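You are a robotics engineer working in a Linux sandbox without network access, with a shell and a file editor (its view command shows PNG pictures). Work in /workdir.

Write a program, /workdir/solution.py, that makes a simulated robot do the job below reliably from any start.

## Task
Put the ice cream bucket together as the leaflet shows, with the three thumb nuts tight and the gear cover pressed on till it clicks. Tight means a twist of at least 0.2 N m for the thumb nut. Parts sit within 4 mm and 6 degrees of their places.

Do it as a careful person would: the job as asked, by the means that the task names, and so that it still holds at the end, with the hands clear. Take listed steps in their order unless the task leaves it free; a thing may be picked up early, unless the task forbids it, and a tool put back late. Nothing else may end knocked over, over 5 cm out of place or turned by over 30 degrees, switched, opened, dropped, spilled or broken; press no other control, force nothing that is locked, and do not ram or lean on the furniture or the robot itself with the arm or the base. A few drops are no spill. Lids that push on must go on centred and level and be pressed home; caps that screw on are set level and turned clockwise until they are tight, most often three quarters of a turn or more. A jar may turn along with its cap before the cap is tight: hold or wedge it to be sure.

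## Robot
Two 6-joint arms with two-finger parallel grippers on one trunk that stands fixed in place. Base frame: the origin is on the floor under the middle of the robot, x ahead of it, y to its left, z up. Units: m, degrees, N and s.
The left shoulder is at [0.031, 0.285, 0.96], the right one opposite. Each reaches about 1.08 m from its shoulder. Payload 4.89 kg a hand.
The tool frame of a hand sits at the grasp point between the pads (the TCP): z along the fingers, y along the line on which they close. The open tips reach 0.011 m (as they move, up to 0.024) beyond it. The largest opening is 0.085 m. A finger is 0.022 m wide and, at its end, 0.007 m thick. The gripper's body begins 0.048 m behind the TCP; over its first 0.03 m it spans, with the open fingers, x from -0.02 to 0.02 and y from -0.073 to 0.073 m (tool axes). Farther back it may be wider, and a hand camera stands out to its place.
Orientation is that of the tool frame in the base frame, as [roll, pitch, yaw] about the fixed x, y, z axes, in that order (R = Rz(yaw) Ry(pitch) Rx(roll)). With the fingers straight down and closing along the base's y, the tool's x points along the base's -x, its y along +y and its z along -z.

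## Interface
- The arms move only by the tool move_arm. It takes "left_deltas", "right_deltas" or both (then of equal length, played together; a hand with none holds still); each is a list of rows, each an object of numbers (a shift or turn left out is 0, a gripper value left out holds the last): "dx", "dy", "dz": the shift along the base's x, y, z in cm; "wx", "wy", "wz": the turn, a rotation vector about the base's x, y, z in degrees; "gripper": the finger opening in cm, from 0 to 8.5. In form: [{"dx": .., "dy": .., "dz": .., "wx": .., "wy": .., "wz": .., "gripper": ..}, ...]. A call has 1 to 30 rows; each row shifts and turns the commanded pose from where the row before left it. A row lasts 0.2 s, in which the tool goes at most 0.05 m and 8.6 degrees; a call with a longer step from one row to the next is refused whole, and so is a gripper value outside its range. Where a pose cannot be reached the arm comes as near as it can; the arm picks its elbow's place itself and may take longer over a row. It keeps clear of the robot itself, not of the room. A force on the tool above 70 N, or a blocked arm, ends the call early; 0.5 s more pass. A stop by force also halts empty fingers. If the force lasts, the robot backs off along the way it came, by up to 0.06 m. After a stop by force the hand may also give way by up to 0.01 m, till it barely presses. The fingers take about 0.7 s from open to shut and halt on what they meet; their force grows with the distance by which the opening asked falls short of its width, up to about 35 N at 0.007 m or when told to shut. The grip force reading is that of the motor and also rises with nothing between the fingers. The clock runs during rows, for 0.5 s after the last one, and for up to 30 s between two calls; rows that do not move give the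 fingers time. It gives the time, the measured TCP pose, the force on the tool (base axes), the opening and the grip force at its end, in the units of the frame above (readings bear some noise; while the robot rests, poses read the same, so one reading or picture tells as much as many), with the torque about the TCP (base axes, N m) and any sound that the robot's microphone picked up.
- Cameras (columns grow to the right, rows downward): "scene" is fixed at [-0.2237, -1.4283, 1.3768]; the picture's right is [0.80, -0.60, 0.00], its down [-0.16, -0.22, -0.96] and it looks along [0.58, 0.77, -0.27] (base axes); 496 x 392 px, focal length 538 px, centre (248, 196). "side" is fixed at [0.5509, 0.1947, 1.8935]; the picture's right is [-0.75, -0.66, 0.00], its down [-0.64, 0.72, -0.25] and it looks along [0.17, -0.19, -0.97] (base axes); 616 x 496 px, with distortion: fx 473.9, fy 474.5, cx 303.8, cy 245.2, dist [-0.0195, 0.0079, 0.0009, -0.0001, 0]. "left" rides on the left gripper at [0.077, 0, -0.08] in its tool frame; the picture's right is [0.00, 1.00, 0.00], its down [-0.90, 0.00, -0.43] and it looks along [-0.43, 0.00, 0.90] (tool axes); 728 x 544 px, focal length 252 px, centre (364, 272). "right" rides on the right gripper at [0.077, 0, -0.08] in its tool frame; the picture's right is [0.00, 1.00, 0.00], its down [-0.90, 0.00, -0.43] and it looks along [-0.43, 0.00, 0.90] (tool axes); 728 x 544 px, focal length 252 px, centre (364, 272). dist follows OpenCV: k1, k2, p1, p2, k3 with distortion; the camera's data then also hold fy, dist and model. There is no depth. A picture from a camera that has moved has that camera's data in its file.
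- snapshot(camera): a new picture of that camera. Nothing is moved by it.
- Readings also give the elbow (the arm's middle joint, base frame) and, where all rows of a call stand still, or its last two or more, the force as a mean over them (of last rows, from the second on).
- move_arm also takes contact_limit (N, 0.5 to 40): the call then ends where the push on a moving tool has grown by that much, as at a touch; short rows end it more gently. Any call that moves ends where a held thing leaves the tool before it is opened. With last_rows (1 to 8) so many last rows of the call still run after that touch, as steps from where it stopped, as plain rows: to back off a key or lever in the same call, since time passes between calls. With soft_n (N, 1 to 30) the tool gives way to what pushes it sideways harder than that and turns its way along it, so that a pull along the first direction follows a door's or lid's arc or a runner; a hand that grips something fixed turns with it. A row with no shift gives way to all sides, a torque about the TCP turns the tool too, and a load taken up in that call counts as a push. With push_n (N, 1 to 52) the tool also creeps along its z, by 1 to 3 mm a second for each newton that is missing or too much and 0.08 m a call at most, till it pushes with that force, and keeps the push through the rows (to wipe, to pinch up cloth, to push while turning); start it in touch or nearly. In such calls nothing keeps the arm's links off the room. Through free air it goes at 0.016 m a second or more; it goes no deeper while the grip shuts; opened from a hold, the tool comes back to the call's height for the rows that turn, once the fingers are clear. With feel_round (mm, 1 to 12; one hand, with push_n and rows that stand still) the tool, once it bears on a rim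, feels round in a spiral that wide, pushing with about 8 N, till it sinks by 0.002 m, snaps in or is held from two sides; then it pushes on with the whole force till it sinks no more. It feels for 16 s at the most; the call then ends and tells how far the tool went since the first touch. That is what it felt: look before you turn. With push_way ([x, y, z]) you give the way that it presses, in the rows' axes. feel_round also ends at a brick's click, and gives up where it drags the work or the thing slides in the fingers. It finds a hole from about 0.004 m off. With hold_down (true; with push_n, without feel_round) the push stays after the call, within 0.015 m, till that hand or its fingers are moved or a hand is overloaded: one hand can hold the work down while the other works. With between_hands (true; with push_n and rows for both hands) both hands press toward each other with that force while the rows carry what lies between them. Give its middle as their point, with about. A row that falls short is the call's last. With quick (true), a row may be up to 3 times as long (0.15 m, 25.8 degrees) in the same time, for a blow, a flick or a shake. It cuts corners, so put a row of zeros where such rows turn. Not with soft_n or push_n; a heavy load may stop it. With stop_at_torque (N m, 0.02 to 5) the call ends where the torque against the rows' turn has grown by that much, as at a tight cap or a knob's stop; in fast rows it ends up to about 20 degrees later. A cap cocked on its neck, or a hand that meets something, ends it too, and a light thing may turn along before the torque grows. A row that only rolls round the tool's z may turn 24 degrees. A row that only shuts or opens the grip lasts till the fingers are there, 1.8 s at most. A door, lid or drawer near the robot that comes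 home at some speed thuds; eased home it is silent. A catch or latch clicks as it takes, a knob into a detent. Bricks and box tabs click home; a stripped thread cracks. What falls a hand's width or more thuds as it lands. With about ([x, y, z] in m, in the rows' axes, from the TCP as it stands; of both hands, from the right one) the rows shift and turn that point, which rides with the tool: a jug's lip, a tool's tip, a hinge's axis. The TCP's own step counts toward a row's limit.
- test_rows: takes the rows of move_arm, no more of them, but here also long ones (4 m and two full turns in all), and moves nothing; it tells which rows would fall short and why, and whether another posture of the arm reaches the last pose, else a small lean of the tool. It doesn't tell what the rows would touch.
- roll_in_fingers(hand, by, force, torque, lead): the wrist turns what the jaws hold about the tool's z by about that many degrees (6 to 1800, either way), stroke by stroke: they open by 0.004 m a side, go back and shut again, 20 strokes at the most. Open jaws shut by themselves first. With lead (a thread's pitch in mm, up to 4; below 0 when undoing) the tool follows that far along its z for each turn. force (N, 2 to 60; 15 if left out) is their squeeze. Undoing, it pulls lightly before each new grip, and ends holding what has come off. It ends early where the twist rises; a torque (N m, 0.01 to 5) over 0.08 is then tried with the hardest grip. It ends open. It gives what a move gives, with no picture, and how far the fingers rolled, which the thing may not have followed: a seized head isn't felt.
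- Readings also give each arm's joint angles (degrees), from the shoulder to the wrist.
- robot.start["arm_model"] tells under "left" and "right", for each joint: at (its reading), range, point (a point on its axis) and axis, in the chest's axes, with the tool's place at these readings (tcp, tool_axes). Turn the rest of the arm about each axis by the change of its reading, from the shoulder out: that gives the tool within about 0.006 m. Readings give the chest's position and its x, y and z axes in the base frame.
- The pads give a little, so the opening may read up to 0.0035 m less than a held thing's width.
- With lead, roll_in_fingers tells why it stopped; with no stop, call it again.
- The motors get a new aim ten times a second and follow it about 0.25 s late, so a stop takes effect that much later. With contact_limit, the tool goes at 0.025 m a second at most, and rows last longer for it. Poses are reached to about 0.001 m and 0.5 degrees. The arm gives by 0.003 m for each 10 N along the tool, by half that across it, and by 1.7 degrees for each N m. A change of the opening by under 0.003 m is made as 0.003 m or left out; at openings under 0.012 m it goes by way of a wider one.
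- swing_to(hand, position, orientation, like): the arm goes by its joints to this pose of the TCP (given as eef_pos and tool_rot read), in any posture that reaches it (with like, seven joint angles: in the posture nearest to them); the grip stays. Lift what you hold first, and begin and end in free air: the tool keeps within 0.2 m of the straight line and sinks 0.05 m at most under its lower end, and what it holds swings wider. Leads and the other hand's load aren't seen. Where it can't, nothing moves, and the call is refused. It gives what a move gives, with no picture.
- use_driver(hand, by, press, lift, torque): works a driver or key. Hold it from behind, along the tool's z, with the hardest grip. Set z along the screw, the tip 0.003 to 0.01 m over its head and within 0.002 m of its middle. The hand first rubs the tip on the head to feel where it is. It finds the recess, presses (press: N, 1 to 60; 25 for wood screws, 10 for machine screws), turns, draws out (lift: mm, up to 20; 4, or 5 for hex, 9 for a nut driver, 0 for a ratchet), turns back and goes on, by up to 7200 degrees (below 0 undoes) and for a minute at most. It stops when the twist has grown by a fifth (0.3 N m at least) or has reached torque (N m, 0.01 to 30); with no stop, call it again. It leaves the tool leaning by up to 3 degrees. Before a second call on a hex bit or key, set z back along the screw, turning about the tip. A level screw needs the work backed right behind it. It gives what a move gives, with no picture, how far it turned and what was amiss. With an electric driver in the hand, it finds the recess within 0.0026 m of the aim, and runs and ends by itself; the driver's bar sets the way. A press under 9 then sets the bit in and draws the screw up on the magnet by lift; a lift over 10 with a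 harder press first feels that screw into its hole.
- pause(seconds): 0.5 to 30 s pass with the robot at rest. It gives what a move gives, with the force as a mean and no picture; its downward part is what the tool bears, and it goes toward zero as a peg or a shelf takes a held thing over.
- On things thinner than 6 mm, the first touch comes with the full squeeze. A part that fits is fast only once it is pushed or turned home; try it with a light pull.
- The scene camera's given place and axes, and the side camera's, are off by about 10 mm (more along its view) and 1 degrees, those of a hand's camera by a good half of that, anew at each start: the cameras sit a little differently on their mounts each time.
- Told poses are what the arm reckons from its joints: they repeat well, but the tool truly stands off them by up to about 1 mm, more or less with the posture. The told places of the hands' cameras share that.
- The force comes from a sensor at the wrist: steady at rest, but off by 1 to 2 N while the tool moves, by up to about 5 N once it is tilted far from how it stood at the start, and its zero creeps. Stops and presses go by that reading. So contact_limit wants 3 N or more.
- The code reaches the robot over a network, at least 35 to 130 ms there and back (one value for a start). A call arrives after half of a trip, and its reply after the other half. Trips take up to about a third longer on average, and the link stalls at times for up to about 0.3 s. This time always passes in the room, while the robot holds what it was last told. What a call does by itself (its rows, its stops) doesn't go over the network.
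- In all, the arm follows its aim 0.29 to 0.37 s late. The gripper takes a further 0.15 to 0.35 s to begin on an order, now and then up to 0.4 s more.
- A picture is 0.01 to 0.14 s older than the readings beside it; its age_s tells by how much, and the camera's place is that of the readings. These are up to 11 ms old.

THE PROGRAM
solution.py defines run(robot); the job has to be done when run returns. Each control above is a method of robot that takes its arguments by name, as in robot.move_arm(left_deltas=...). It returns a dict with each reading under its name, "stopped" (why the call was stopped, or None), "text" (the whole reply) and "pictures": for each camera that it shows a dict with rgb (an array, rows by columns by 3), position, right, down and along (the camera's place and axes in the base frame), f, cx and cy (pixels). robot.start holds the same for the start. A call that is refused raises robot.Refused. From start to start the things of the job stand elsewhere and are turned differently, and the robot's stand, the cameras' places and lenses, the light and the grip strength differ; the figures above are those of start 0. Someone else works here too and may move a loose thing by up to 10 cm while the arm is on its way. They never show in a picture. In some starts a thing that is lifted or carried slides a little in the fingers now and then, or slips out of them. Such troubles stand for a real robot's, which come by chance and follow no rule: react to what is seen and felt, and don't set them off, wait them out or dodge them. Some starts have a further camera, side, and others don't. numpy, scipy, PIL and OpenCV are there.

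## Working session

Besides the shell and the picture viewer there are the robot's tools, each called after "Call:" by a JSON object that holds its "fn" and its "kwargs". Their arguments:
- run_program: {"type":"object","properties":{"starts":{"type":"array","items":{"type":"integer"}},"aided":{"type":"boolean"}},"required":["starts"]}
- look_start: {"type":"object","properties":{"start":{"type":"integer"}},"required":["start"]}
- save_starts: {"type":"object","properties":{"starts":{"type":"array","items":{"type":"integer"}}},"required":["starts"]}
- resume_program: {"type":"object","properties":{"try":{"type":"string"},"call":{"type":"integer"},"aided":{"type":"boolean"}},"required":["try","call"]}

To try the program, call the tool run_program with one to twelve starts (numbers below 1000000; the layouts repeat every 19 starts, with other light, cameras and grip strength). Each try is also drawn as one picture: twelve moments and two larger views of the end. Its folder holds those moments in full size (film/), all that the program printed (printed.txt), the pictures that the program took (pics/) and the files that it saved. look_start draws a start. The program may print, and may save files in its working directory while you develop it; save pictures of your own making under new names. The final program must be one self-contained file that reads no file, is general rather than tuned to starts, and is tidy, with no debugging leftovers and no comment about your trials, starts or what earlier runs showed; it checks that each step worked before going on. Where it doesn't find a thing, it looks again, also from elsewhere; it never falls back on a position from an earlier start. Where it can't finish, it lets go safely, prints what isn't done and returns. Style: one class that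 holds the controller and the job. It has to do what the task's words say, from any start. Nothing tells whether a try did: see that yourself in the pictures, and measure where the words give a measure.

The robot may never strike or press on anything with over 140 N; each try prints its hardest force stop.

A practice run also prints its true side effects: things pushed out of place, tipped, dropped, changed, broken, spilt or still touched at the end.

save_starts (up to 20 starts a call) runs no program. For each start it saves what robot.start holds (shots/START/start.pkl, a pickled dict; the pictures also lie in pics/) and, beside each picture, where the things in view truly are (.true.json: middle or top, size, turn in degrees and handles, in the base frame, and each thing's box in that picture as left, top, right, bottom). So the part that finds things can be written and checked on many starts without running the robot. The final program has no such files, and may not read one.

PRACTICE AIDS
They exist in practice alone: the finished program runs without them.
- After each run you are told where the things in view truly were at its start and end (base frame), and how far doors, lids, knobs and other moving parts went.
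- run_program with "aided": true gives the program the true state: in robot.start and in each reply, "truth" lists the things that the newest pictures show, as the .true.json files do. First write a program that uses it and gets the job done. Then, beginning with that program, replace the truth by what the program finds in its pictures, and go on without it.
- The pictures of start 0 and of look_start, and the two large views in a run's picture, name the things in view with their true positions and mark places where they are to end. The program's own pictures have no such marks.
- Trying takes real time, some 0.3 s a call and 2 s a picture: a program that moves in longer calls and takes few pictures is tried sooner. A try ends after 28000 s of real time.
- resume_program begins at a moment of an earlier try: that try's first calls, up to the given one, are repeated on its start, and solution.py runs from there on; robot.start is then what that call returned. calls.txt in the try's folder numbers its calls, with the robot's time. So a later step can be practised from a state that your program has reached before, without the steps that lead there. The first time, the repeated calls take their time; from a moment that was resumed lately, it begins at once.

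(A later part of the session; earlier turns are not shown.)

```bash
mkdir -p /workdir/dev && cd /workdir && cat > dev/base.py <<'EOF'
import math, pickle, time
import numpy as np, cv2
from scipy.spatial.transform import Rotation as Rot

def rz(a):
    return Rot.from_euler('z', a, degrees=True).as_matrix()
DOWN = np.diag([-1.0, 1.0, -1.0])
CAMR = np.array([[0, -0.902, -0.4315], [1, 0, 0], [0, -0.4315, 0.902]])

class Bot:
    def __init__(s, robot):
        s.r = robot; s.last = dict(robot.start); s.n = 0
    def pos(s, h): return np.array(s.last[h + '_eef_pos'], float)
    def rot(s, h): return Rot.from_euler('xyz', s.last[h + '_tool_rot'], degrees=True).as_matrix()
    def rows(s, h, p, R, step=0.045, turn=8.0, grip=None, n=None):
        d = np.asarray(p) - s.pos(h)
        w = Rot.from_matrix(R @ s.rot(h).T).as_rotvec(degrees=True)
        n = n or max(1, int(math.ceil(max(np.linalg.norm(d) / step, np.linalg.norm(w) / turn))))
        row = dict(dx=d[0]*100/n, dy=d[1]*100/n, dz=d[2]*100/n, wx=w[0]/n, wy=w[1]/n, wz=w[2]/n)
        row = {k: float(v) for k, v in row.items()}
        if grip is not None: row['gripper'] = grip * 100
        return [dict(row) for _ in range(n)]
    def call(s, h, rows, **kw):
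        out = None
        for i in range(0, len(rows), 30):
            out = s.r.move_arm(**{h + '_deltas': rows[i:i+30]}, **kw)
            s.last.update(out)
            if out['stopped']:
                print('stopped', out['stopped']); break
        return out
    def go(s, h, p, R=None, step=0.045, turn=8.0, grip=None, **kw):
        R = s.rot(h) if R is None else R
        out = s.call(h, s.rows(h, p, R, step, turn, grip), **kw)
        print('go', h, np.round(p, 4), '->', s.pos(h), s.last[h + '_tool_rot'], 'F', s.last[h + '_contact_force'], 'T', s.last[h+'_torque'], 'gap', s.last[h+'_finger_gap'], 't', s.last['time'], out.get('sound') or '')
        return out
    def grip(s, h, g, n=1):
        out = s.call(h, [dict(gripper=g * 100)] * n)
        print('grip', h, g, '->', s.last[h+'_finger_gap'], s.last[h+'_gripper_force'], 'F', s.last[h + '_contact_force'], 'T', s.last[h+'_torque'])
        return out
    def look(s, h, target, along, dist, right=(0, 1, 0)):
        a = np.array(along, float); a /= np.linalg.norm(a)
        r = np.array(right, float); r -= a * (r @ a); r /= np.linalg.norm(r)
        C = np.c_[r, np.cross(a, r), a]
        R = C @ CAMR.T
        u, _, vt = np.linalg.svd(R); R = u @ vt
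        p = np.array(target) - a * dist - R @ np.array([0.077, 0, -0.08])
        return s.go(h, p, R)
    def snap(s, cam, name):
        out = s.r.snapshot(camera=cam)
        pic = out['pictures'][cam]
        pickle.dump(dict(pic=pic, truth=out.get('truth'), last={k: v for k, v in s.last.items() if k not in ('pictures',)}), open(name + '.pkl', 'wb'))
        cv2.imwrite(name + '.png', pic['rgb'][..., ::-1])
        return pic
EOF
cat > dev/e1.py <<'EOF'
def run(robot):
    b = Bot(robot)
    print(robot.start.get('truth'))
    o = b.go('left', [0.8, 0.3, 1.1], DOWN)
    print(o.keys(), o['text'], list(o.get('pictures', {})))
    b.look('left', [1.17, 0.3, 0.85], [1, 0, -0.9], 0.35); b.snap('left', 'leaf0')
    b.look('left', [1.2, 0.3, 0.9], [1, 0, -0.9], 0.26); b.snap('left', 'leaf1')
    o = robot.snapshot(camera='side'); print(o.keys(), o['text'])
EOF
cat dev/base.py dev/e1.py > solution.py
python3 - <<'EOF'
import pickle,numpy as np
d=pickle.load(open('shots/0/start.pkl','rb'))['pictures']
def ray(p,u,v):
    r=p['along']+p['right']*(u-p['cx'])/p['f']+p['down']*(v-p['cy'])/p['f']; return r/np.linalg.norm(r)
p=d['side']
for u,v in [(218,191),(85,298)]:
    r=ray(p,u,v); print(p['position']+r*(0.745-p['position'][2])/r[2])
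def tri(a,ua,b,ub):
    A=np.zeros((3,3));B=np.zeros(3)
    for p,u in((a,ua),(b,ub)):
        r=ray(p,*u);M=np.eye(3)-np.outer(r,r);A+=M;B+=M@p['position']
    return np.linalg.solve(A,B)
print(tri(d['side'],(153,96),d['scene'],(314,136)))
EOF
```

```text
[1.01052619 0.01015429 0.745     ]
[1.05928832 0.42399692 0.745     ]
[ 1.14291843 -0.00843535  1.04413362]
```

```bash
cd /workdir && cat > dev/e1.py <<'EOF'
def run(robot):
    b = Bot(robot)
    print(robot.start.get('truth'))
    o = b.go('left', [0.7, 0.2, 1.1], DOWN)
    print(o.keys(), o['text'], list(o.get('pictures', {})))
    b.look('left', [1.10, 0.21, 0.92], [1, 0, -0.7], 0.30); b.snap('left', 'leaf0')
    for i,(y,z,x) in enumerate([(0.33,0.96,1.13),(0.21,0.96,1.12),(0.09,0.96,1.11),(0.09,0.87,1.08),(0.21,0.87,1.09),(0.33,0.87,1.10)]):
        b.look('left', [x, y, z], [1, 0, -0.9], 0.19); b.snap('left', 'leaf%d'%(i+1))
    o = robot.snapshot(camera='side'); print(o.keys(), o['text'])
EOF
cat dev/base.py dev/e1.py > solution.py
```

```text
(no output)
```

Call:
{"fn": "run_program", "kwargs": {"starts": [0], "aided": true}}

```text
start 0: the program ran to its end; ended at 11 s after 16 calls; force stops 0; side effects: none; picture: runs/002_start0/film.png
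truly, at the start (base frame, m): ice cream bucket middle [0.802, -0.027, 0.827], turned -86.0 degrees; cream can middle [0.972, -0.258, 0.797], turned 86.0 degrees; dasher middle [0.814, -0.256, 0.822], turned -167.0 degrees; can lid middle [1.03, -0.455, 0.754], turned -57.0 degrees; gear frame middle [0.855, 0.244, 0.763], turned -92.0 degrees; crown gear middle [0.649, 0.295, 0.751], turned -29.0 degrees; bucket crank middle [0.663, -0.405, 0.802], turned -100.0 degrees; gear cover middle [0.787, -0.459, 0.773], turned -41.0 degrees; thumb nut middle [0.633, 0.027, 0.748], turned 9.0 degrees; thumb nut middle [0.634, 0.111, 0.748], turned 32.0 degrees; thumb nut middle [0.641, 0.426, 0.748], turned 74.0 degrees; crank rest middle [0.668, -0.374, 0.792], turned -100.0 degrees
truly, at the end (base frame, m): ice cream bucket middle [0.802, -0.027, 0.827], turned -86.0 degrees; cream can middle [0.972, -0.258, 0.797], turned 86.0 degrees; dasher middle [0.814, -0.256, 0.822], turned -167.0 degrees; can lid middle [1.03, -0.455, 0.754], turned -57.0 degrees; gear frame middle [0.855, 0.244, 0.763], turned -92.0 degrees; crown gear middle [0.649, 0.295, 0.751], turned -29.0 degrees; bucket crank middle [0.663, -0.405, 0.802], turned -100.0 degrees; gear cover middle [0.787, -0.459, 0.773], turned -41.0 degrees; thumb nut middle [0.633, 0.027, 0.748], turned 9.0 degrees; thumb nut middle [0.634, 0.111, 0.748], turned 32.0 degrees; thumb nut middle [0.641, 0.426, 0.748], turned 74.0 degrees; leaflet middle [1.135, 0.195, 0.873], turned -97.0 degrees; crank rest middle [0.668, -0.374, 0.792], turned -100.0 degrees
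-0.374, 0.792], 'size': [0.102, 0.08, 0.104], 'yaw': -100.0, 'tilt': 0, 'foot_top_z': [0.74, 0.844]}]
go left [0.7 0.2 1.1] -> [0.7002 0.2001 1.1004] [180.0, -0.1, -180.0] F [-0.1, 0.1, 0.0] T [-0.03, -0.01, -0.02] gap 0.0851 t 1.5 
dict_keys(['stopped', 'text', 'time', 'left_eef_pos', 'left_tool_rot', 'left_contact_force', 'left_torque', 'left_finger_gap', 'left_gripper_force', 'left_joint angles', 'left_elbow', 'right_eef_pos', 'right_tool_rot', 'right_contact_force', 'right_torque', 'right_finger_gap', 'right_gripper_force', 'right_joint angles', 'right_elbow', "left joints allow a turn about the tool's z of", 'chest position', 'chest axes', 'truth', 'pictures']) time: 1.5
left_eef_pos: [0.7002, 0.2001, 1.1004]
left_tool_rot: [180.0, -0.1, -180.0]
left_contact_force: [-0.1, 0.1, 0.0]
left_torque: [-0.03, -0.01, -0.02]
left_finger_gap: 0.0851
left_gripper_force: 0.0
left_joint angles: [7.5, 23.9, 0.0, 67.0, 90.8, 90.0, 7.5]
left_elbow: [0.2302, 0.3909, 1.3492]
right_eef_pos: [0.5055, -0.2415, 1.0844]
right_tool_rot: [180.0, 0.1, 180.0]
right_contact_force: [-0.7, -1.1, 0.2]
right_torque: [0.14, -0.1, -0.01]
right_finger_gap: 0.0851
right_gripper_force: 0.1
right_joint angles: [5.7, -3.6, 0.0, 102.1, 98.6, 90.1, 5.6]
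right_elbow: [0.033, -0.4159, 1.384]
left joints allow a turn about the tool's z of: [180.0, -160.0]
chest position: [-0.0002, 0.0, 0.96]
chest axes: [[1.0, -0.0001, 0.0001], [0.0001, 1.0, 0.0001], [-0.0001, -0.0001, 1.0]] []
go left [0.9606 0.21   1.0602] -> [0.9602 0.2097 1.0607] [-179.9, 29.5, -179.9] F [0.1, -1.6, 0.7] T [0.16, 0.01, 0.1] gap 0.0851 t 3.4 
go left [1.0905 0.33   1.0426] -> [1.0276 0.2733 1.0496] [179.8, 26.2, -180.0] F [0.1, -0.6, -0.1] T [0.06, -0.02, 0.04] gap 0.0851 t 5.0 
go left [1.0805 0.21   1.0426] -> [1.0275 0.2713 1.0491] [179.8, 26.2, -180.0] F [0.1, -1.2, 0.4] T [0.14, 0.01, 0.06] gap 0.0851 t 6.0 
go left [1.0705 0.09   1.0426] -> [1.0272 0.2673 1.0483] [179.8, 26.2, -180.0] F [-0.3, -0.9, -0.3] T [0.11, -0.08, 0.03] gap 0.0851 t 7.1 
go left [1.0405 0.09   0.9526] -> [1.0269 0.2491 1.0387] [179.9, 26.1, 179.9] F [0.0, -0.8, 0.2] T [0.07, 0.0, 0.05] gap 0.0851 t 8.4 
go left [1.0505 0.21   0.9526] -> [1.0286 0.2448 1.0277] [-179.6, 25.8, -179.9] F [-0.2, -1.1, -0.3] T [0.11, -0.07, 0.06] gap 0.0851 t 9.5 
go left [1.0605 0.33   0.9526] -> [1.0399 0.2804 0.9953] [-179.8, 24.7, 180.0] F [-0.2, -0.9, -0.1] T [0.1, -0.05, 0.06] gap 0.0851 t 10.7 
dict_keys(['stopped', 'text', 'taken', 'truth', 'pictures']) taken
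```

```bash
cd /workdir && ls -R runs/002_start0 | head -60; cat runs/002_start0/calls.txt
```

```text
runs/002_start0:
calls.txt
film
film.png
leaf0.pkl
leaf0.png
leaf1.pkl
leaf1.png
leaf2.pkl
leaf2.png
leaf3.pkl
leaf3.png
leaf4.pkl
leaf4.png
leaf5.pkl
leaf5.png
leaf6.pkl
leaf6.png
pics
printed.txt
solution.py

runs/002_start0/film:
00_0s.png
01_0s.png
02_5s.png
03_5s.png
04_5s.png
05_5s.png
06_11s.png
07_11s.png
08_11s.png
09_11s.png
10_11s.png
11_11s.png

runs/002_start0/pics:
000_left.json
000_left.png
000_right.json
000_right.png
000_scene.json
000_scene.png
000_side.json
000_side.png
003_left.json
003_left.png
005_left.json
005_left.png
008_left.json
008_left.png
010_left.json
010_left.png
012_left.json
012_left.png
014_left.json
014_left.png
017_left.json
017_left.png
018_side.json
1 1.5 s move_arm
2 3.4 s move_arm
3 3.5 s snapshot
4 5.0 s move_arm
5 5.1 s snapshot
6 6.0 s move_arm
7 6.2 s snapshot
8 7.1 s move_arm
9 7.2 s snapshot
10 8.4 s move_arm
11 8.5 s snapshot
12 9.5 s move_arm
13 9.6 s snapshot
14 10.7 s move_arm
15 10.8 s snapshot
16 11.0 s snapshot
```

View /workdir/runs/002_start0/film.png

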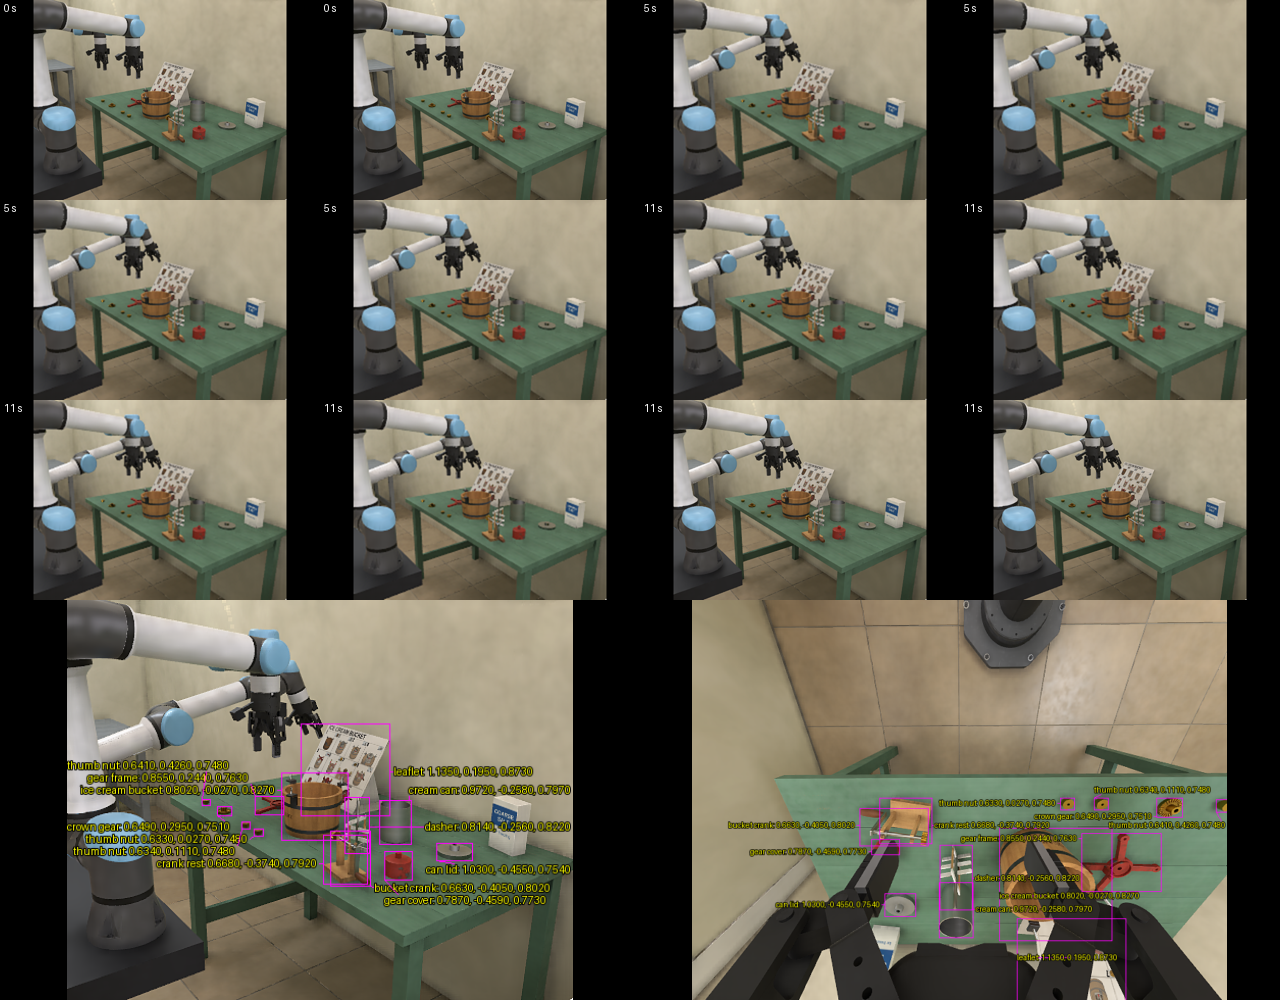

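```bash
cd /workdir && python3 -c "
from PIL import Image
a=Image.open('runs/002_start0/leaf0.png').rotate(180).resize((1456,1088),Image.LANCZOS); a.save('pics/a.png')
a=Image.open('runs/002_start0/leaf6.png').rotate(180).resize((1456,1088),Image.LANCZOS); a.save('pics/b.png')
"
```

```text
(no output)
```

View /workdir/pics/a.png

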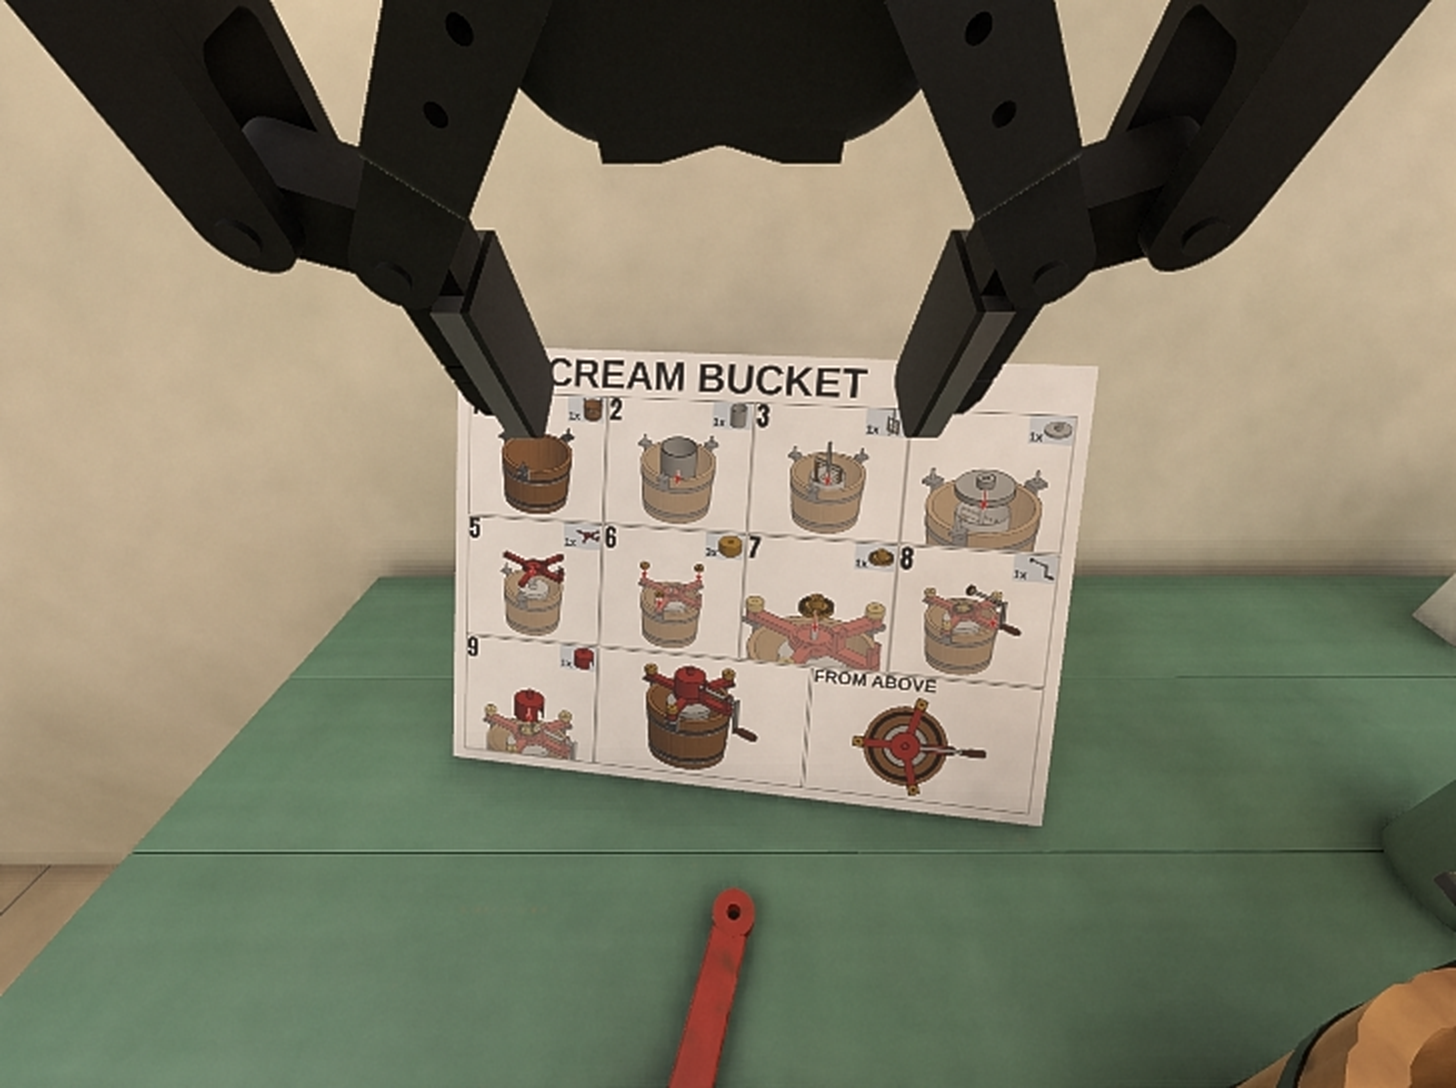

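View /workdir/pics/b.png

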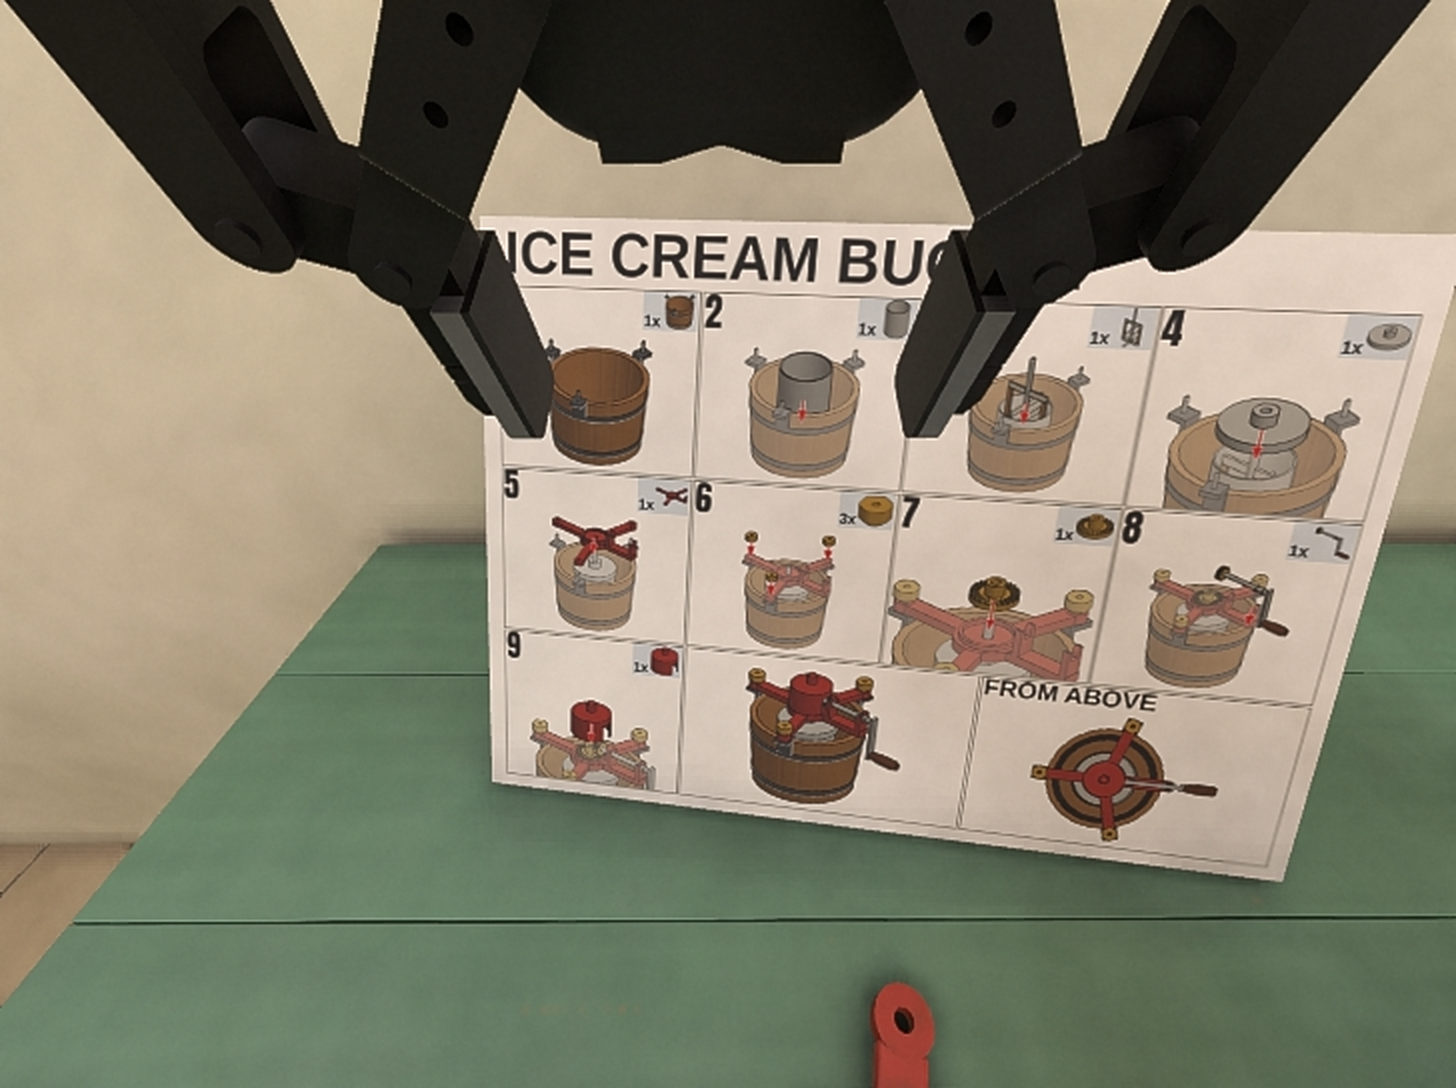

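```bash
cd /workdir && python3 - <<'EOF'
import pickle,numpy as np
from scipy.spatial.transform import Rotation as Rot
np.set_printoptions(precision=4,suppress=True)
for s in (0,1,5):
  d=pickle.load(open(f'shots/{s}/start.pkl','rb'))
  for h in ('left','right'):
    m=d['arm_model'][h]
    # take to zero joints
    P=[np.array(p) for p in m['point']];A=[np.array(a) for a in m['axis']];tcp=np.array(m['tcp']);T=np.array(m['tool_axes'])
    for i in range(7):
        if i==2: continue
        R=Rot.from_rotvec(-A[i]*np.radians(m['at'][i])).as_matrix()
        for j in range(i+1,7):
            P[j]=P[i]+R@(P[j]-P[i]);A[j]=R@A[j]
        tcp=P[i]+R@(tcp-P[i]);T=T@R.T
    print(h,m['range'])
    for i in range(7): print(P[i],A[i])
    print(tcp,T.tolist())
EOF
```

```text
left [[-170.0, 170.0], [-95.0, 112.0], [0.0, 0.0], [2.0, 164.0], [-66.0, 273.0], [-170.0, 170.0], [-175.0, 175.0]]
[0.06 0.42 0.  ] [ 0.  0. -1.]
[0.06  0.282 0.   ] [-0.0001  1.      0.    ]
[0.06  0.282 0.   ] [0. 0. 0.]
[0.06  0.413 0.425] [-0.0001  1.     -0.    ]
[0.06   0.4129 0.8169] [ 0.0001 -1.     -0.    ]
[0.06   0.286  0.8169] [1.     0.0001 0.0001]
[0.16   0.1861 0.8169] [-0.0001  1.     -0.0001]
[0.16  0.044 0.817] [[-1.0000000457082634, -5.464560047854698e-05, -7.481529848033929e-05], [7.473123259422518e-05, -0.00010859866205216071, -1.0000000413107857], [5.466747959132541e-05, -1.0000000826117084, 0.00010857275190658564]]
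right [[-170.0, 170.0], [-95.0, 112.0], [0.0, 0.0], [2.0, 164.0], [-66.0, 273.0], [-170.0, 170.0], [-175.0, 175.0]]
[ 0.06 -0.42  0.  ] [0. 0. 1.]
[ 0.06  -0.282  0.   ] [0. 1. 0.]
[ 0.06  -0.282  0.   ] [0. 0. 0.]
[ 0.06   -0.413   0.4249] [0. 1. 0.]
[ 0.0599 -0.413   0.8169] [-0. -1. -0.]
[ 0.0599 -0.2861  0.8169] [-1.      0.     -0.0001]
[ 0.1599 -0.186   0.817 ] [ 0.0001  1.     -0.    ]
[ 0.1599 -0.044   0.817 ] [[-1.0000011554618158, 9.123589804155985e-05, -2.7405183430418898e-05], [-2.810438812853479e-05, 8.452540236188663e-06, 1.0000003045693024], [9.093614799677408e-05, 1.0000011008215504, -9.289991006614956e-06]]
left [[-170.0, 170.0], [-95.0, 112.0], [0.0, 0.0], [2.0, 164.0], [-66.0, 273.0], [-170.0, 170.0], [-175.0, 175.0]]
[0.06 0.42 0.  ] [ 0.  0. -1.]
[0.06  0.282 0.   ] [-0.  1.  0.]
[0.06  0.282 0.   ] [0. 0. 0.]
[0.06  0.413 0.425] [-0.  1. -0.]
[0.0599 0.413  0.8169] [ 0. -1. -0.]
[0.06   0.286  0.8169] [1.     0.     0.0002]
[0.16   0.1861 0.817 ] [0. 1. 0.]
[0.1599 0.044  0.817 ] [[-1.0000032326211072, 1.1260361153047701e-05, -0.00012091542561964659], [0.00012001547439805065, 2.012732977994426e-05, -1.0000017375940786], [-1.2158299381006622e-05, -1.0000017447819498, -1.6888794735907578e-05]]
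right [[-170.0, 170.0], [-95.0, 112.0], [0.0, 0.0], [2.0, 164.0], [-66.0, 273.0], [-170.0, 170.0], [-175.0, 175.0]]
[ 0.06 -0.42  0.  ] [0. 0. 1.]
[ 0.06  -0.282  0.   ] [-0.0001  1.      0.    ]
[ 0.06  -0.282  0.   ] [0. 0. 0.]
[ 0.06  -0.413  0.425] [-0.0001  1.      0.    ]
[ 0.0601 -0.4131  0.817 ] [ 0.0001 -1.      0.    ]
[ 0.06   -0.2861  0.817 ] [-1.     -0.0001 -0.    ]
[ 0.1601 -0.1861  0.817 ] [-0.      1.     -0.0001]
[ 0.16  -0.044  0.817] [[-1.0000000865938212, -4.566940409111911e-05, 6.875068066984272e-05], [6.886581367043071e-05, 0.0001066157138391496, 1.000000116945288], [-4.5796729025575436e-05, 1.0000001182777951, -0.00010652256016331257]]
left [[-170.0, 170.0], [-95.0, 112.0], [0.0, 0.0], [2.0, 164.0], [-66.0, 273.0], [-170.0, 170.0], [-175.0, 175.0]]
[0.06 0.42 0.  ] [ 0.  0. -1.]
[0.06  0.282 0.   ] [0. 1. 0.]
[0.06  0.282 0.   ] [0. 0. 0.]
[0.06  0.413 0.425] [ 0.  1. -0.]
[0.06  0.413 0.817] [-0. -1.  0.]
[0.06  0.286 0.817] [ 1. -0. -0.]
[0.16  0.186 0.817] [ 0.      1.     -0.0001]
[0.16   0.0439 0.8171] [[-1.0000007591803959, 3.157301758500299e-05, 0.00010315898273505778], [-0.0001031324876338237, -0.00011115790924572876, -1.0000007135035498], [-3.1681564773063694e-05, -1.0000000433596956, 0.00011080110240705953]]
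right [[-170.0, 170.0], [-95.0, 112.0], [0.0, 0.0], [2.0, 164.0], [-66.0, 273.0], [-170.0, 170.0], [-175.0, 175.0]]
[ 0.06 -0.42  0.  ] [0. 0. 1.]
[ 0.0601 -0.282   0.    ] [0. 1. 0.]
[ 0.0601 -0.282   0.    ] [0. 0. 0.]
[ 0.06  -0.413  0.425] [ 0.  1. -0.]
[ 0.0599 -0.4131  0.817 ] [-0. -1.  0.]
[ 0.0598 -0.286   0.817 ] [-1.  0. -0.]
[ 0.1599 -0.1859  0.8169] [-0.      1.      0.0001]
[ 0.1599 -0.0439  0.817 ] [[-1.0000000486761271, -3.06414848293515e-05, 4.1338153116906845e-05], [4.140040503089663e-05, -7.352917033543629e-05, 1.0000000214397338], [-3.061844686112661e-05, 1.000000061830096, 7.350044092197429e-05]]
```

```bash
cd /workdir && cat >> dev/base.py <<'EOF'

def ik(h, p, R):
    """joint angles (6) and the stretch of the two long links, or None"""
    sg = 1.0 if h == 'left' else -1.0
    m = np.array([1, sg, 1.0])
    z = R[:, 2] * m; x = R[:, 0] * m
    w = np.asarray(p) * m - 0.242 * z - np.array([0.06, 0.42, 0.96])
    d = math.hypot(w[0], w[1])
    if d < 0.14: return None
    phi = math.atan2(w[1], w[0]) + math.asin(0.134 / d)
    u = np.array([math.cos(phi), math.sin(phi), 0]); n = np.array([math.sin(phi), -math.cos(phi), 0])
    a = np.cross(n, z); a /= np.linalg.norm(a)
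    p4 = w - 0.1 * a
    r, hh = p4 @ u, p4[2]
    L = math.hypot(r, hh)
    c = (L * L - 0.425 ** 2 - 0.392 ** 2) / (2 * 0.425 * 0.392)
    el = math.degrees(math.acos(np.clip(c, -1, 1)))
    sh = math.degrees(math.atan2(r, hh) - math.atan2(0.392 * math.sin(math.radians(el)), 0.425 + 0.392 * math.cos(math.radians(el))))
    w1 = sh + el + math.degrees(math.atan2(a[2], a @ u))
    w2 = math.degrees(math.acos(np.clip(z @ n, -1, 1)))
    w3 = math.degrees(math.atan2(-x @ np.cross(-z, a), -x @ a))
    return np.array([-math.degrees(phi), sh, el, w1, w2, w3]), L
EOF
python3 - <<'EOF'
exec(open('dev/base.py').read())
np.set_printoptions(precision=2,suppress=True)
for s in (0,1):
  d=pickle.load(open(f'shots/{s}/start.pkl','rb'))
  for h in ('left','right'):
    print(ik(h,d[h+'_eef_pos'],Rot.from_euler('xyz',d[h+'_tool_rot'],degrees=True).as_matrix()),d[h+'_joint angles'])
print(ik('left',[1.0276,0.2733,1.0496],Rot.from_euler('xyz',[179.8, 26.2, -180.0],degrees=True).as_matrix()))
EOF
cat > dev/e2.py <<'EOF'
def run(robot):
    b = Bot(robot)
    def look(h, name, target, along, dist, right=(0,1,0)):
        a = np.array(along, float); a /= np.linalg.norm(a)
        r = np.array(right, float); r -= a * (r @ a); r /= np.linalg.norm(r)
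        C = np.c_[r, np.cross(a, r), a]
        u, _, vt = np.linalg.svd(C @ CAMR.T); R = u @ vt
        p = np.array(target) - a * dist - R @ np.array([0.077, 0, -0.08])
        print(name, ik(h,p,R))
        b.go(h, p, R); b.snap(h, name)
    def top(h, name, xy, z, yaw=0):
        R = rz(yaw) @ DOWN
        p = np.array([xy[0], xy[1], z]) - R @ np.array([0.055, 0, -0.08])
        print(name, ik(h,p,R))
        b.go(h, p, R); b.snap(h, name)
    b.go('left', [0.7, 0.25, 1.1], DOWN)
    look('left','leafa',[1.13,0.29,0.93],[1,0,-0.25],0.19)
    look('left','leafb',[1.11,0.12,0.90],[1,0,-0.3],0.19)
    look('left','leafc',[1.10,0.3,0.85],[1,0,-0.45],0.19)
    b.go('left', [0.8, 0.25, 1.0], DOWN)
    top('left','frame0',[0.855,0.244],1.0)
    top('left','frame1',[0.855,0.244],0.92)
    look('left','frame2',[0.855,0.22,0.765],[1,0,-0.7],0.16)
    b.go('left', [0.7, 0.3, 0.9], DOWN)
    top('left','gear0',[0.649,0.295],0.86)
    look('left','gear1',[0.649,0.295,0.75],[1,0,-0.8],0.15)
    top('left','nut0',[0.641,0.426],0.86)
    look('left','nut1',[0.641,0.426,0.75],[1,0,-0.8],0.15)
    b.go('left', [0.65, 0.3, 1.05], DOWN)
    top('left','bucket0',[0.78,0.0],1.12)
    top('left','bucket1',[0.78,0.03],1.04)
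    look('left','bucket2',[0.8,0.1,0.9],[1,0,-0.6],0.16)
    b.go('left', [0.55, 0.3, 1.05], DOWN)
    top('right','crank0',[0.663,-0.405],1.05)
    top('right','crank1',[0.663,-0.405],0.97)
    look('right','crank2',[0.663,-0.405,0.83],[1,0,-0.4],0.18)
    b.go('right', [0.65, -0.4, 1.0], DOWN)
    top('right','cover0',[0.787,-0.459],0.96)
    b.go('right', [0.8, -0.4, 1.0], DOWN)
    top('right','dasher0',[0.814,-0.256],1.04)
    look('right','dasher1',[0.814,-0.256,0.86],[1,0,-0.7],0.18)
    b.go('right', [0.8, -0.3, 1.0], DOWN)
    look('right','can0',[0.972,-0.258,0.8],[0.5,0,-1],0.24)
    b.go('right', [0.9, -0.4, 0.98], DOWN)
    look('right','lid0',[1.03,-0.455,0.755],[1,0,-0.9],0.16)
EOF
cat dev/base.py dev/e2.py > solution.py
```

```text
(array([ 12.11,   3.7 ,  99.05, 102.75,  90.  ,  12.11]), 0.5309321428944866) [12.1, 3.7, 0.0, 99.1, 102.8, 90.0, 12.1]
(array([  5.64,  -3.66, 102.17,  98.61,  90.01,   5.64]), 0.5138670254812624) [5.6, -3.6, 0.0, 102.1, 98.6, 90.0, 5.6]
(array([ 14.73,   7.22,  98.98, 106.3 ,  90.03,  14.83]), 0.5312831001946021) [14.7, 7.2, 0.0, 99.0, 106.3, 90.0, 14.8]
(array([-3.25,  5.3 , 89.23, 94.53, 90.  , -3.25]), 0.5820334804283986) [-3.2, 5.3, 0.0, 89.2, 94.5, 90.0, -3.2]
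(array([ 0.9 , 69.54,  3.54, 99.28, 90.6 ,  0.81]), 0.8166106311396364)
```

Call:
{"fn": "run_program", "kwargs": {"starts": [0], "aided": true}}

```text
start 0: the program ran to its end; ended at 56 s after 51 calls; force stops 0; side effects: none; picture: runs/003_start0/film.png
truly, at the start (base frame, m): ice cream bucket middle [0.802, -0.027, 0.827], turned -86.0 degrees; cream can middle [0.972, -0.258, 0.797], turned 86.0 degrees; dasher middle [0.814, -0.256, 0.822], turned -167.0 degrees; can lid middle [1.03, -0.455, 0.754], turned -57.0 degrees; gear frame middle [0.855, 0.244, 0.763], turned -92.0 degrees; crown gear middle [0.649, 0.295, 0.751], turned -29.0 degrees; bucket crank middle [0.663, -0.405, 0.802], turned -100.0 degrees; gear cover middle [0.787, -0.459, 0.773], turned -41.0 degrees; thumb nut middle [0.633, 0.027, 0.748], turned 9.0 degrees; thumb nut middle [0.634, 0.111, 0.748], turned 32.0 degrees; thumb nut middle [0.641, 0.426, 0.748], turned 74.0 degrees; crank rest middle [0.668, -0.374, 0.792], turned -100.0 degrees
truly, at the end (base frame, m): ice cream bucket middle [0.802, -0.027, 0.827], turned -86.0 degrees; cream can middle [0.972, -0.258, 0.797], turned 86.0 degrees; dasher middle [0.814, -0.256, 0.822], turned -167.0 degrees; can lid middle [1.03, -0.455, 0.754], turned -57.0 degrees; gear frame middle [0.855, 0.244, 0.763], turned -92.0 degrees; crown gear middle [0.649, 0.295, 0.751], turned -29.0 degrees; bucket crank middle [0.663, -0.405, 0.802], turned -100.0 degrees; gear cover middle [0.787, -0.459, 0.773], turned -41.0 degrees; thumb nut middle [0.633, 0.027, 0.748], turned 9.0 degrees; thumb nut middle [0.634, 0.111, 0.748], turned 32.0 degrees; thumb nut middle [0.641, 0.426, 0.748], turned 74.0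 degrees; coarse salt box middle [1.188, -0.53, 0.82], turned -100.0 degrees; crank rest middle [0.668, -0.374, 0.792], turned -100.0 degrees
8] T [0.01, -0.01, -0.01] gap 0.0851 t 36.8 
crank1 (array([-10.44132745,  29.1196753 ,  91.43583787, 120.55551316,
        90.        , -10.44132745]), 0.5709114197434708)
go right [ 0.718 -0.405  0.89 ] -> [ 0.7172 -0.405   0.8912] [-180.0, 0.0, 180.0] F [0.4, -0.2, 0.7] T [0.04, 0.05, -0.01] gap 0.0851 t 38.0 
crank2 (array([-18.23005556,  18.11882178, 139.15427743, 198.43966674,
        77.76734099, -13.62113099]), 0.2867613470465508)
go right [ 0.6067 -0.405   0.8901] -> [ 0.6066 -0.4049  0.8896] [179.9, 43.0, 179.9] F [0.1, 0.6, -0.8] T [-0.08, -0.03, -0.09] gap 0.0851 t 40.1 
go right [ 0.65 -0.4   1.  ] -> [ 0.65   -0.4007  0.9996] [179.9, -0.1, -180.0] F [0.1, 0.3, -0.1] T [-0.05, 0.0, -0.02] gap 0.0851 t 42.2 
cover0 (array([-12.70936685,  45.58319208,  64.63068359, 110.21387566,
        90.        , -12.70936685]), 0.6906873215860687)
go right [ 0.842 -0.459  0.88 ] -> [ 0.8423 -0.4586  0.88  ] [-179.9, -0.2, 180.0] F [-0.3, 0.1, 0.5] T [-0.02, -0.05, 0.0] gap 0.0851 t 44.1 
go right [ 0.8 -0.4  1. ] -> [ 0.7997 -0.4006  0.9997] [-179.8, 0.0, 179.9] F [0.1, -1.0, 0.3] T [0.14, 0.01, -0.01] gap 0.0851 t 45.7 
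dasher0 (array([ 2.11724151, 49.65347012, 45.19744051, 94.85091063, 90.        ,
        2.11724151]), 0.7543763518146834)
go right [ 0.869 -0.256  0.96 ] -> [ 0.8695 -0.2545  0.96  ] [-179.9, -0.1, 180.0] F [0.6, -0.8, 0.2] T [0.09, 0.05, -0.02] gap 0.0851 t 47.2 
dasher1 (array([  2.87519868,  28.71033276,  98.9877079 , 157.1095524 ,
        91.41284903,   2.50437548]), 0.5312585446726589)
go right [ 0.7729 -0.256   0.9314] -> [ 0.7728 -0.2571  0.9327] [179.8, 29.8, 179.9] F [-0.4, 0.6, -0.3] T [-0.08, -0.04, -0.06] gap 0.0851 t 48.9 
go right [ 0.8 -0.3  1. ] -> [ 0.7999 -0.2998  1.    ] [-180.0, 0.0, 180.0] F [-0.1, 0.2, 0.3] T [-0.03, -0.02, -0.03] gap 0.0851 t 50.6 
can0 (array([ 1.82044768, 69.01715265, 11.57896573, 81.59508116, 90.03174892,
        1.8201709 ]), 0.8128394968981882)
go right [ 0.9431 -0.258   0.936 ] -> [ 0.9429 -0.2577  0.9351] [-180.0, 0.5, -180.0] F [0.3, -0.1, -0.8] T [0.02, 0.06, -0.02] gap 0.0851 t 52.2 
go right [ 0.9  -0.4   0.98] -> [ 0.9004 -0.3999  0.9806] [179.9, 0.6, -180.0] F [0.0, -0.5, 1.0] T [0.08, 0.01, -0.01] gap 0.0851 t 53.9 
lid0 (array([-11.28201308,  65.92329688,  43.40928142, 131.38796   ,
        85.71596035, -10.44675685]), 0.7591749411576734)
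go right [ 1.0128 -0.455   0.8175] -> [ 1.0123 -0.4554  0.8176] [-180.0, 22.2, -180.0] F [-0.1, 0.4, -0.1] T [-0.06, -0.01, -0.04] gap 0.0851 t 55.8
```

```bash
cd /workdir && cat > dev/mont.py <<'EOF'
import sys, cv2, numpy as np
# usage: mont.py out cols scale crop(x0,y0,x1,y1|-) files...
out, cols, sc, crop = sys.argv[1], int(sys.argv[2]), float(sys.argv[3]), sys.argv[4]
ims=[]
for f in sys.argv[5:]:
    im=cv2.imread(f)
    if im is None: print('missing',f); continue
    if crop!='-':
        x0,y0,x1,y1=map(int,crop.split(',')); im=im[y0:y1,x0:x1]
    im=cv2.resize(im,None,fx=sc,fy=sc,interpolation=cv2.INTER_CUBIC if sc>1 else cv2.INTER_AREA)
    cv2.putText(im,'/'.join(f.split('/')[-2:])[-34:-4],(4,14),0,0.45,(0,255,255),1)
    ims.append(im)
H=max(i.shape[0] for i in ims);W=max(i.shape[1] for i in ims)
rows=(len(ims)+cols-1)//cols
M=np.zeros((rows*H,cols*W,3),np.uint8)
for i,im in enumerate(ims): M[i//cols*H:i//cols*H+im.shape[0],i%cols*W:i%cols*W+im.shape[1]]=im
cv2.imwrite(out,M)
EOF
R=runs/003_start0; python3 dev/mont.py pics/a.png 2 1.3 - $R/leafa.png $R/leafb.png $R/leafc.png $R/frame0.png; python3 -c "
from PIL import Image
Image.open('pics/a.png').rotate(180).save('pics/a.png')"; python3 dev/mont.py pics/b.png 2 1.3 - $R/frame1.png $R/frame2.png $R/bucket1.png $R/bucket2.png;  python3 dev/mont.py pics/c.png 2 3 214,110,514,370 $R/gear0.png $R/gear1.png $R/nut0.png $R/nut1.png
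```

```text
(no output)
```

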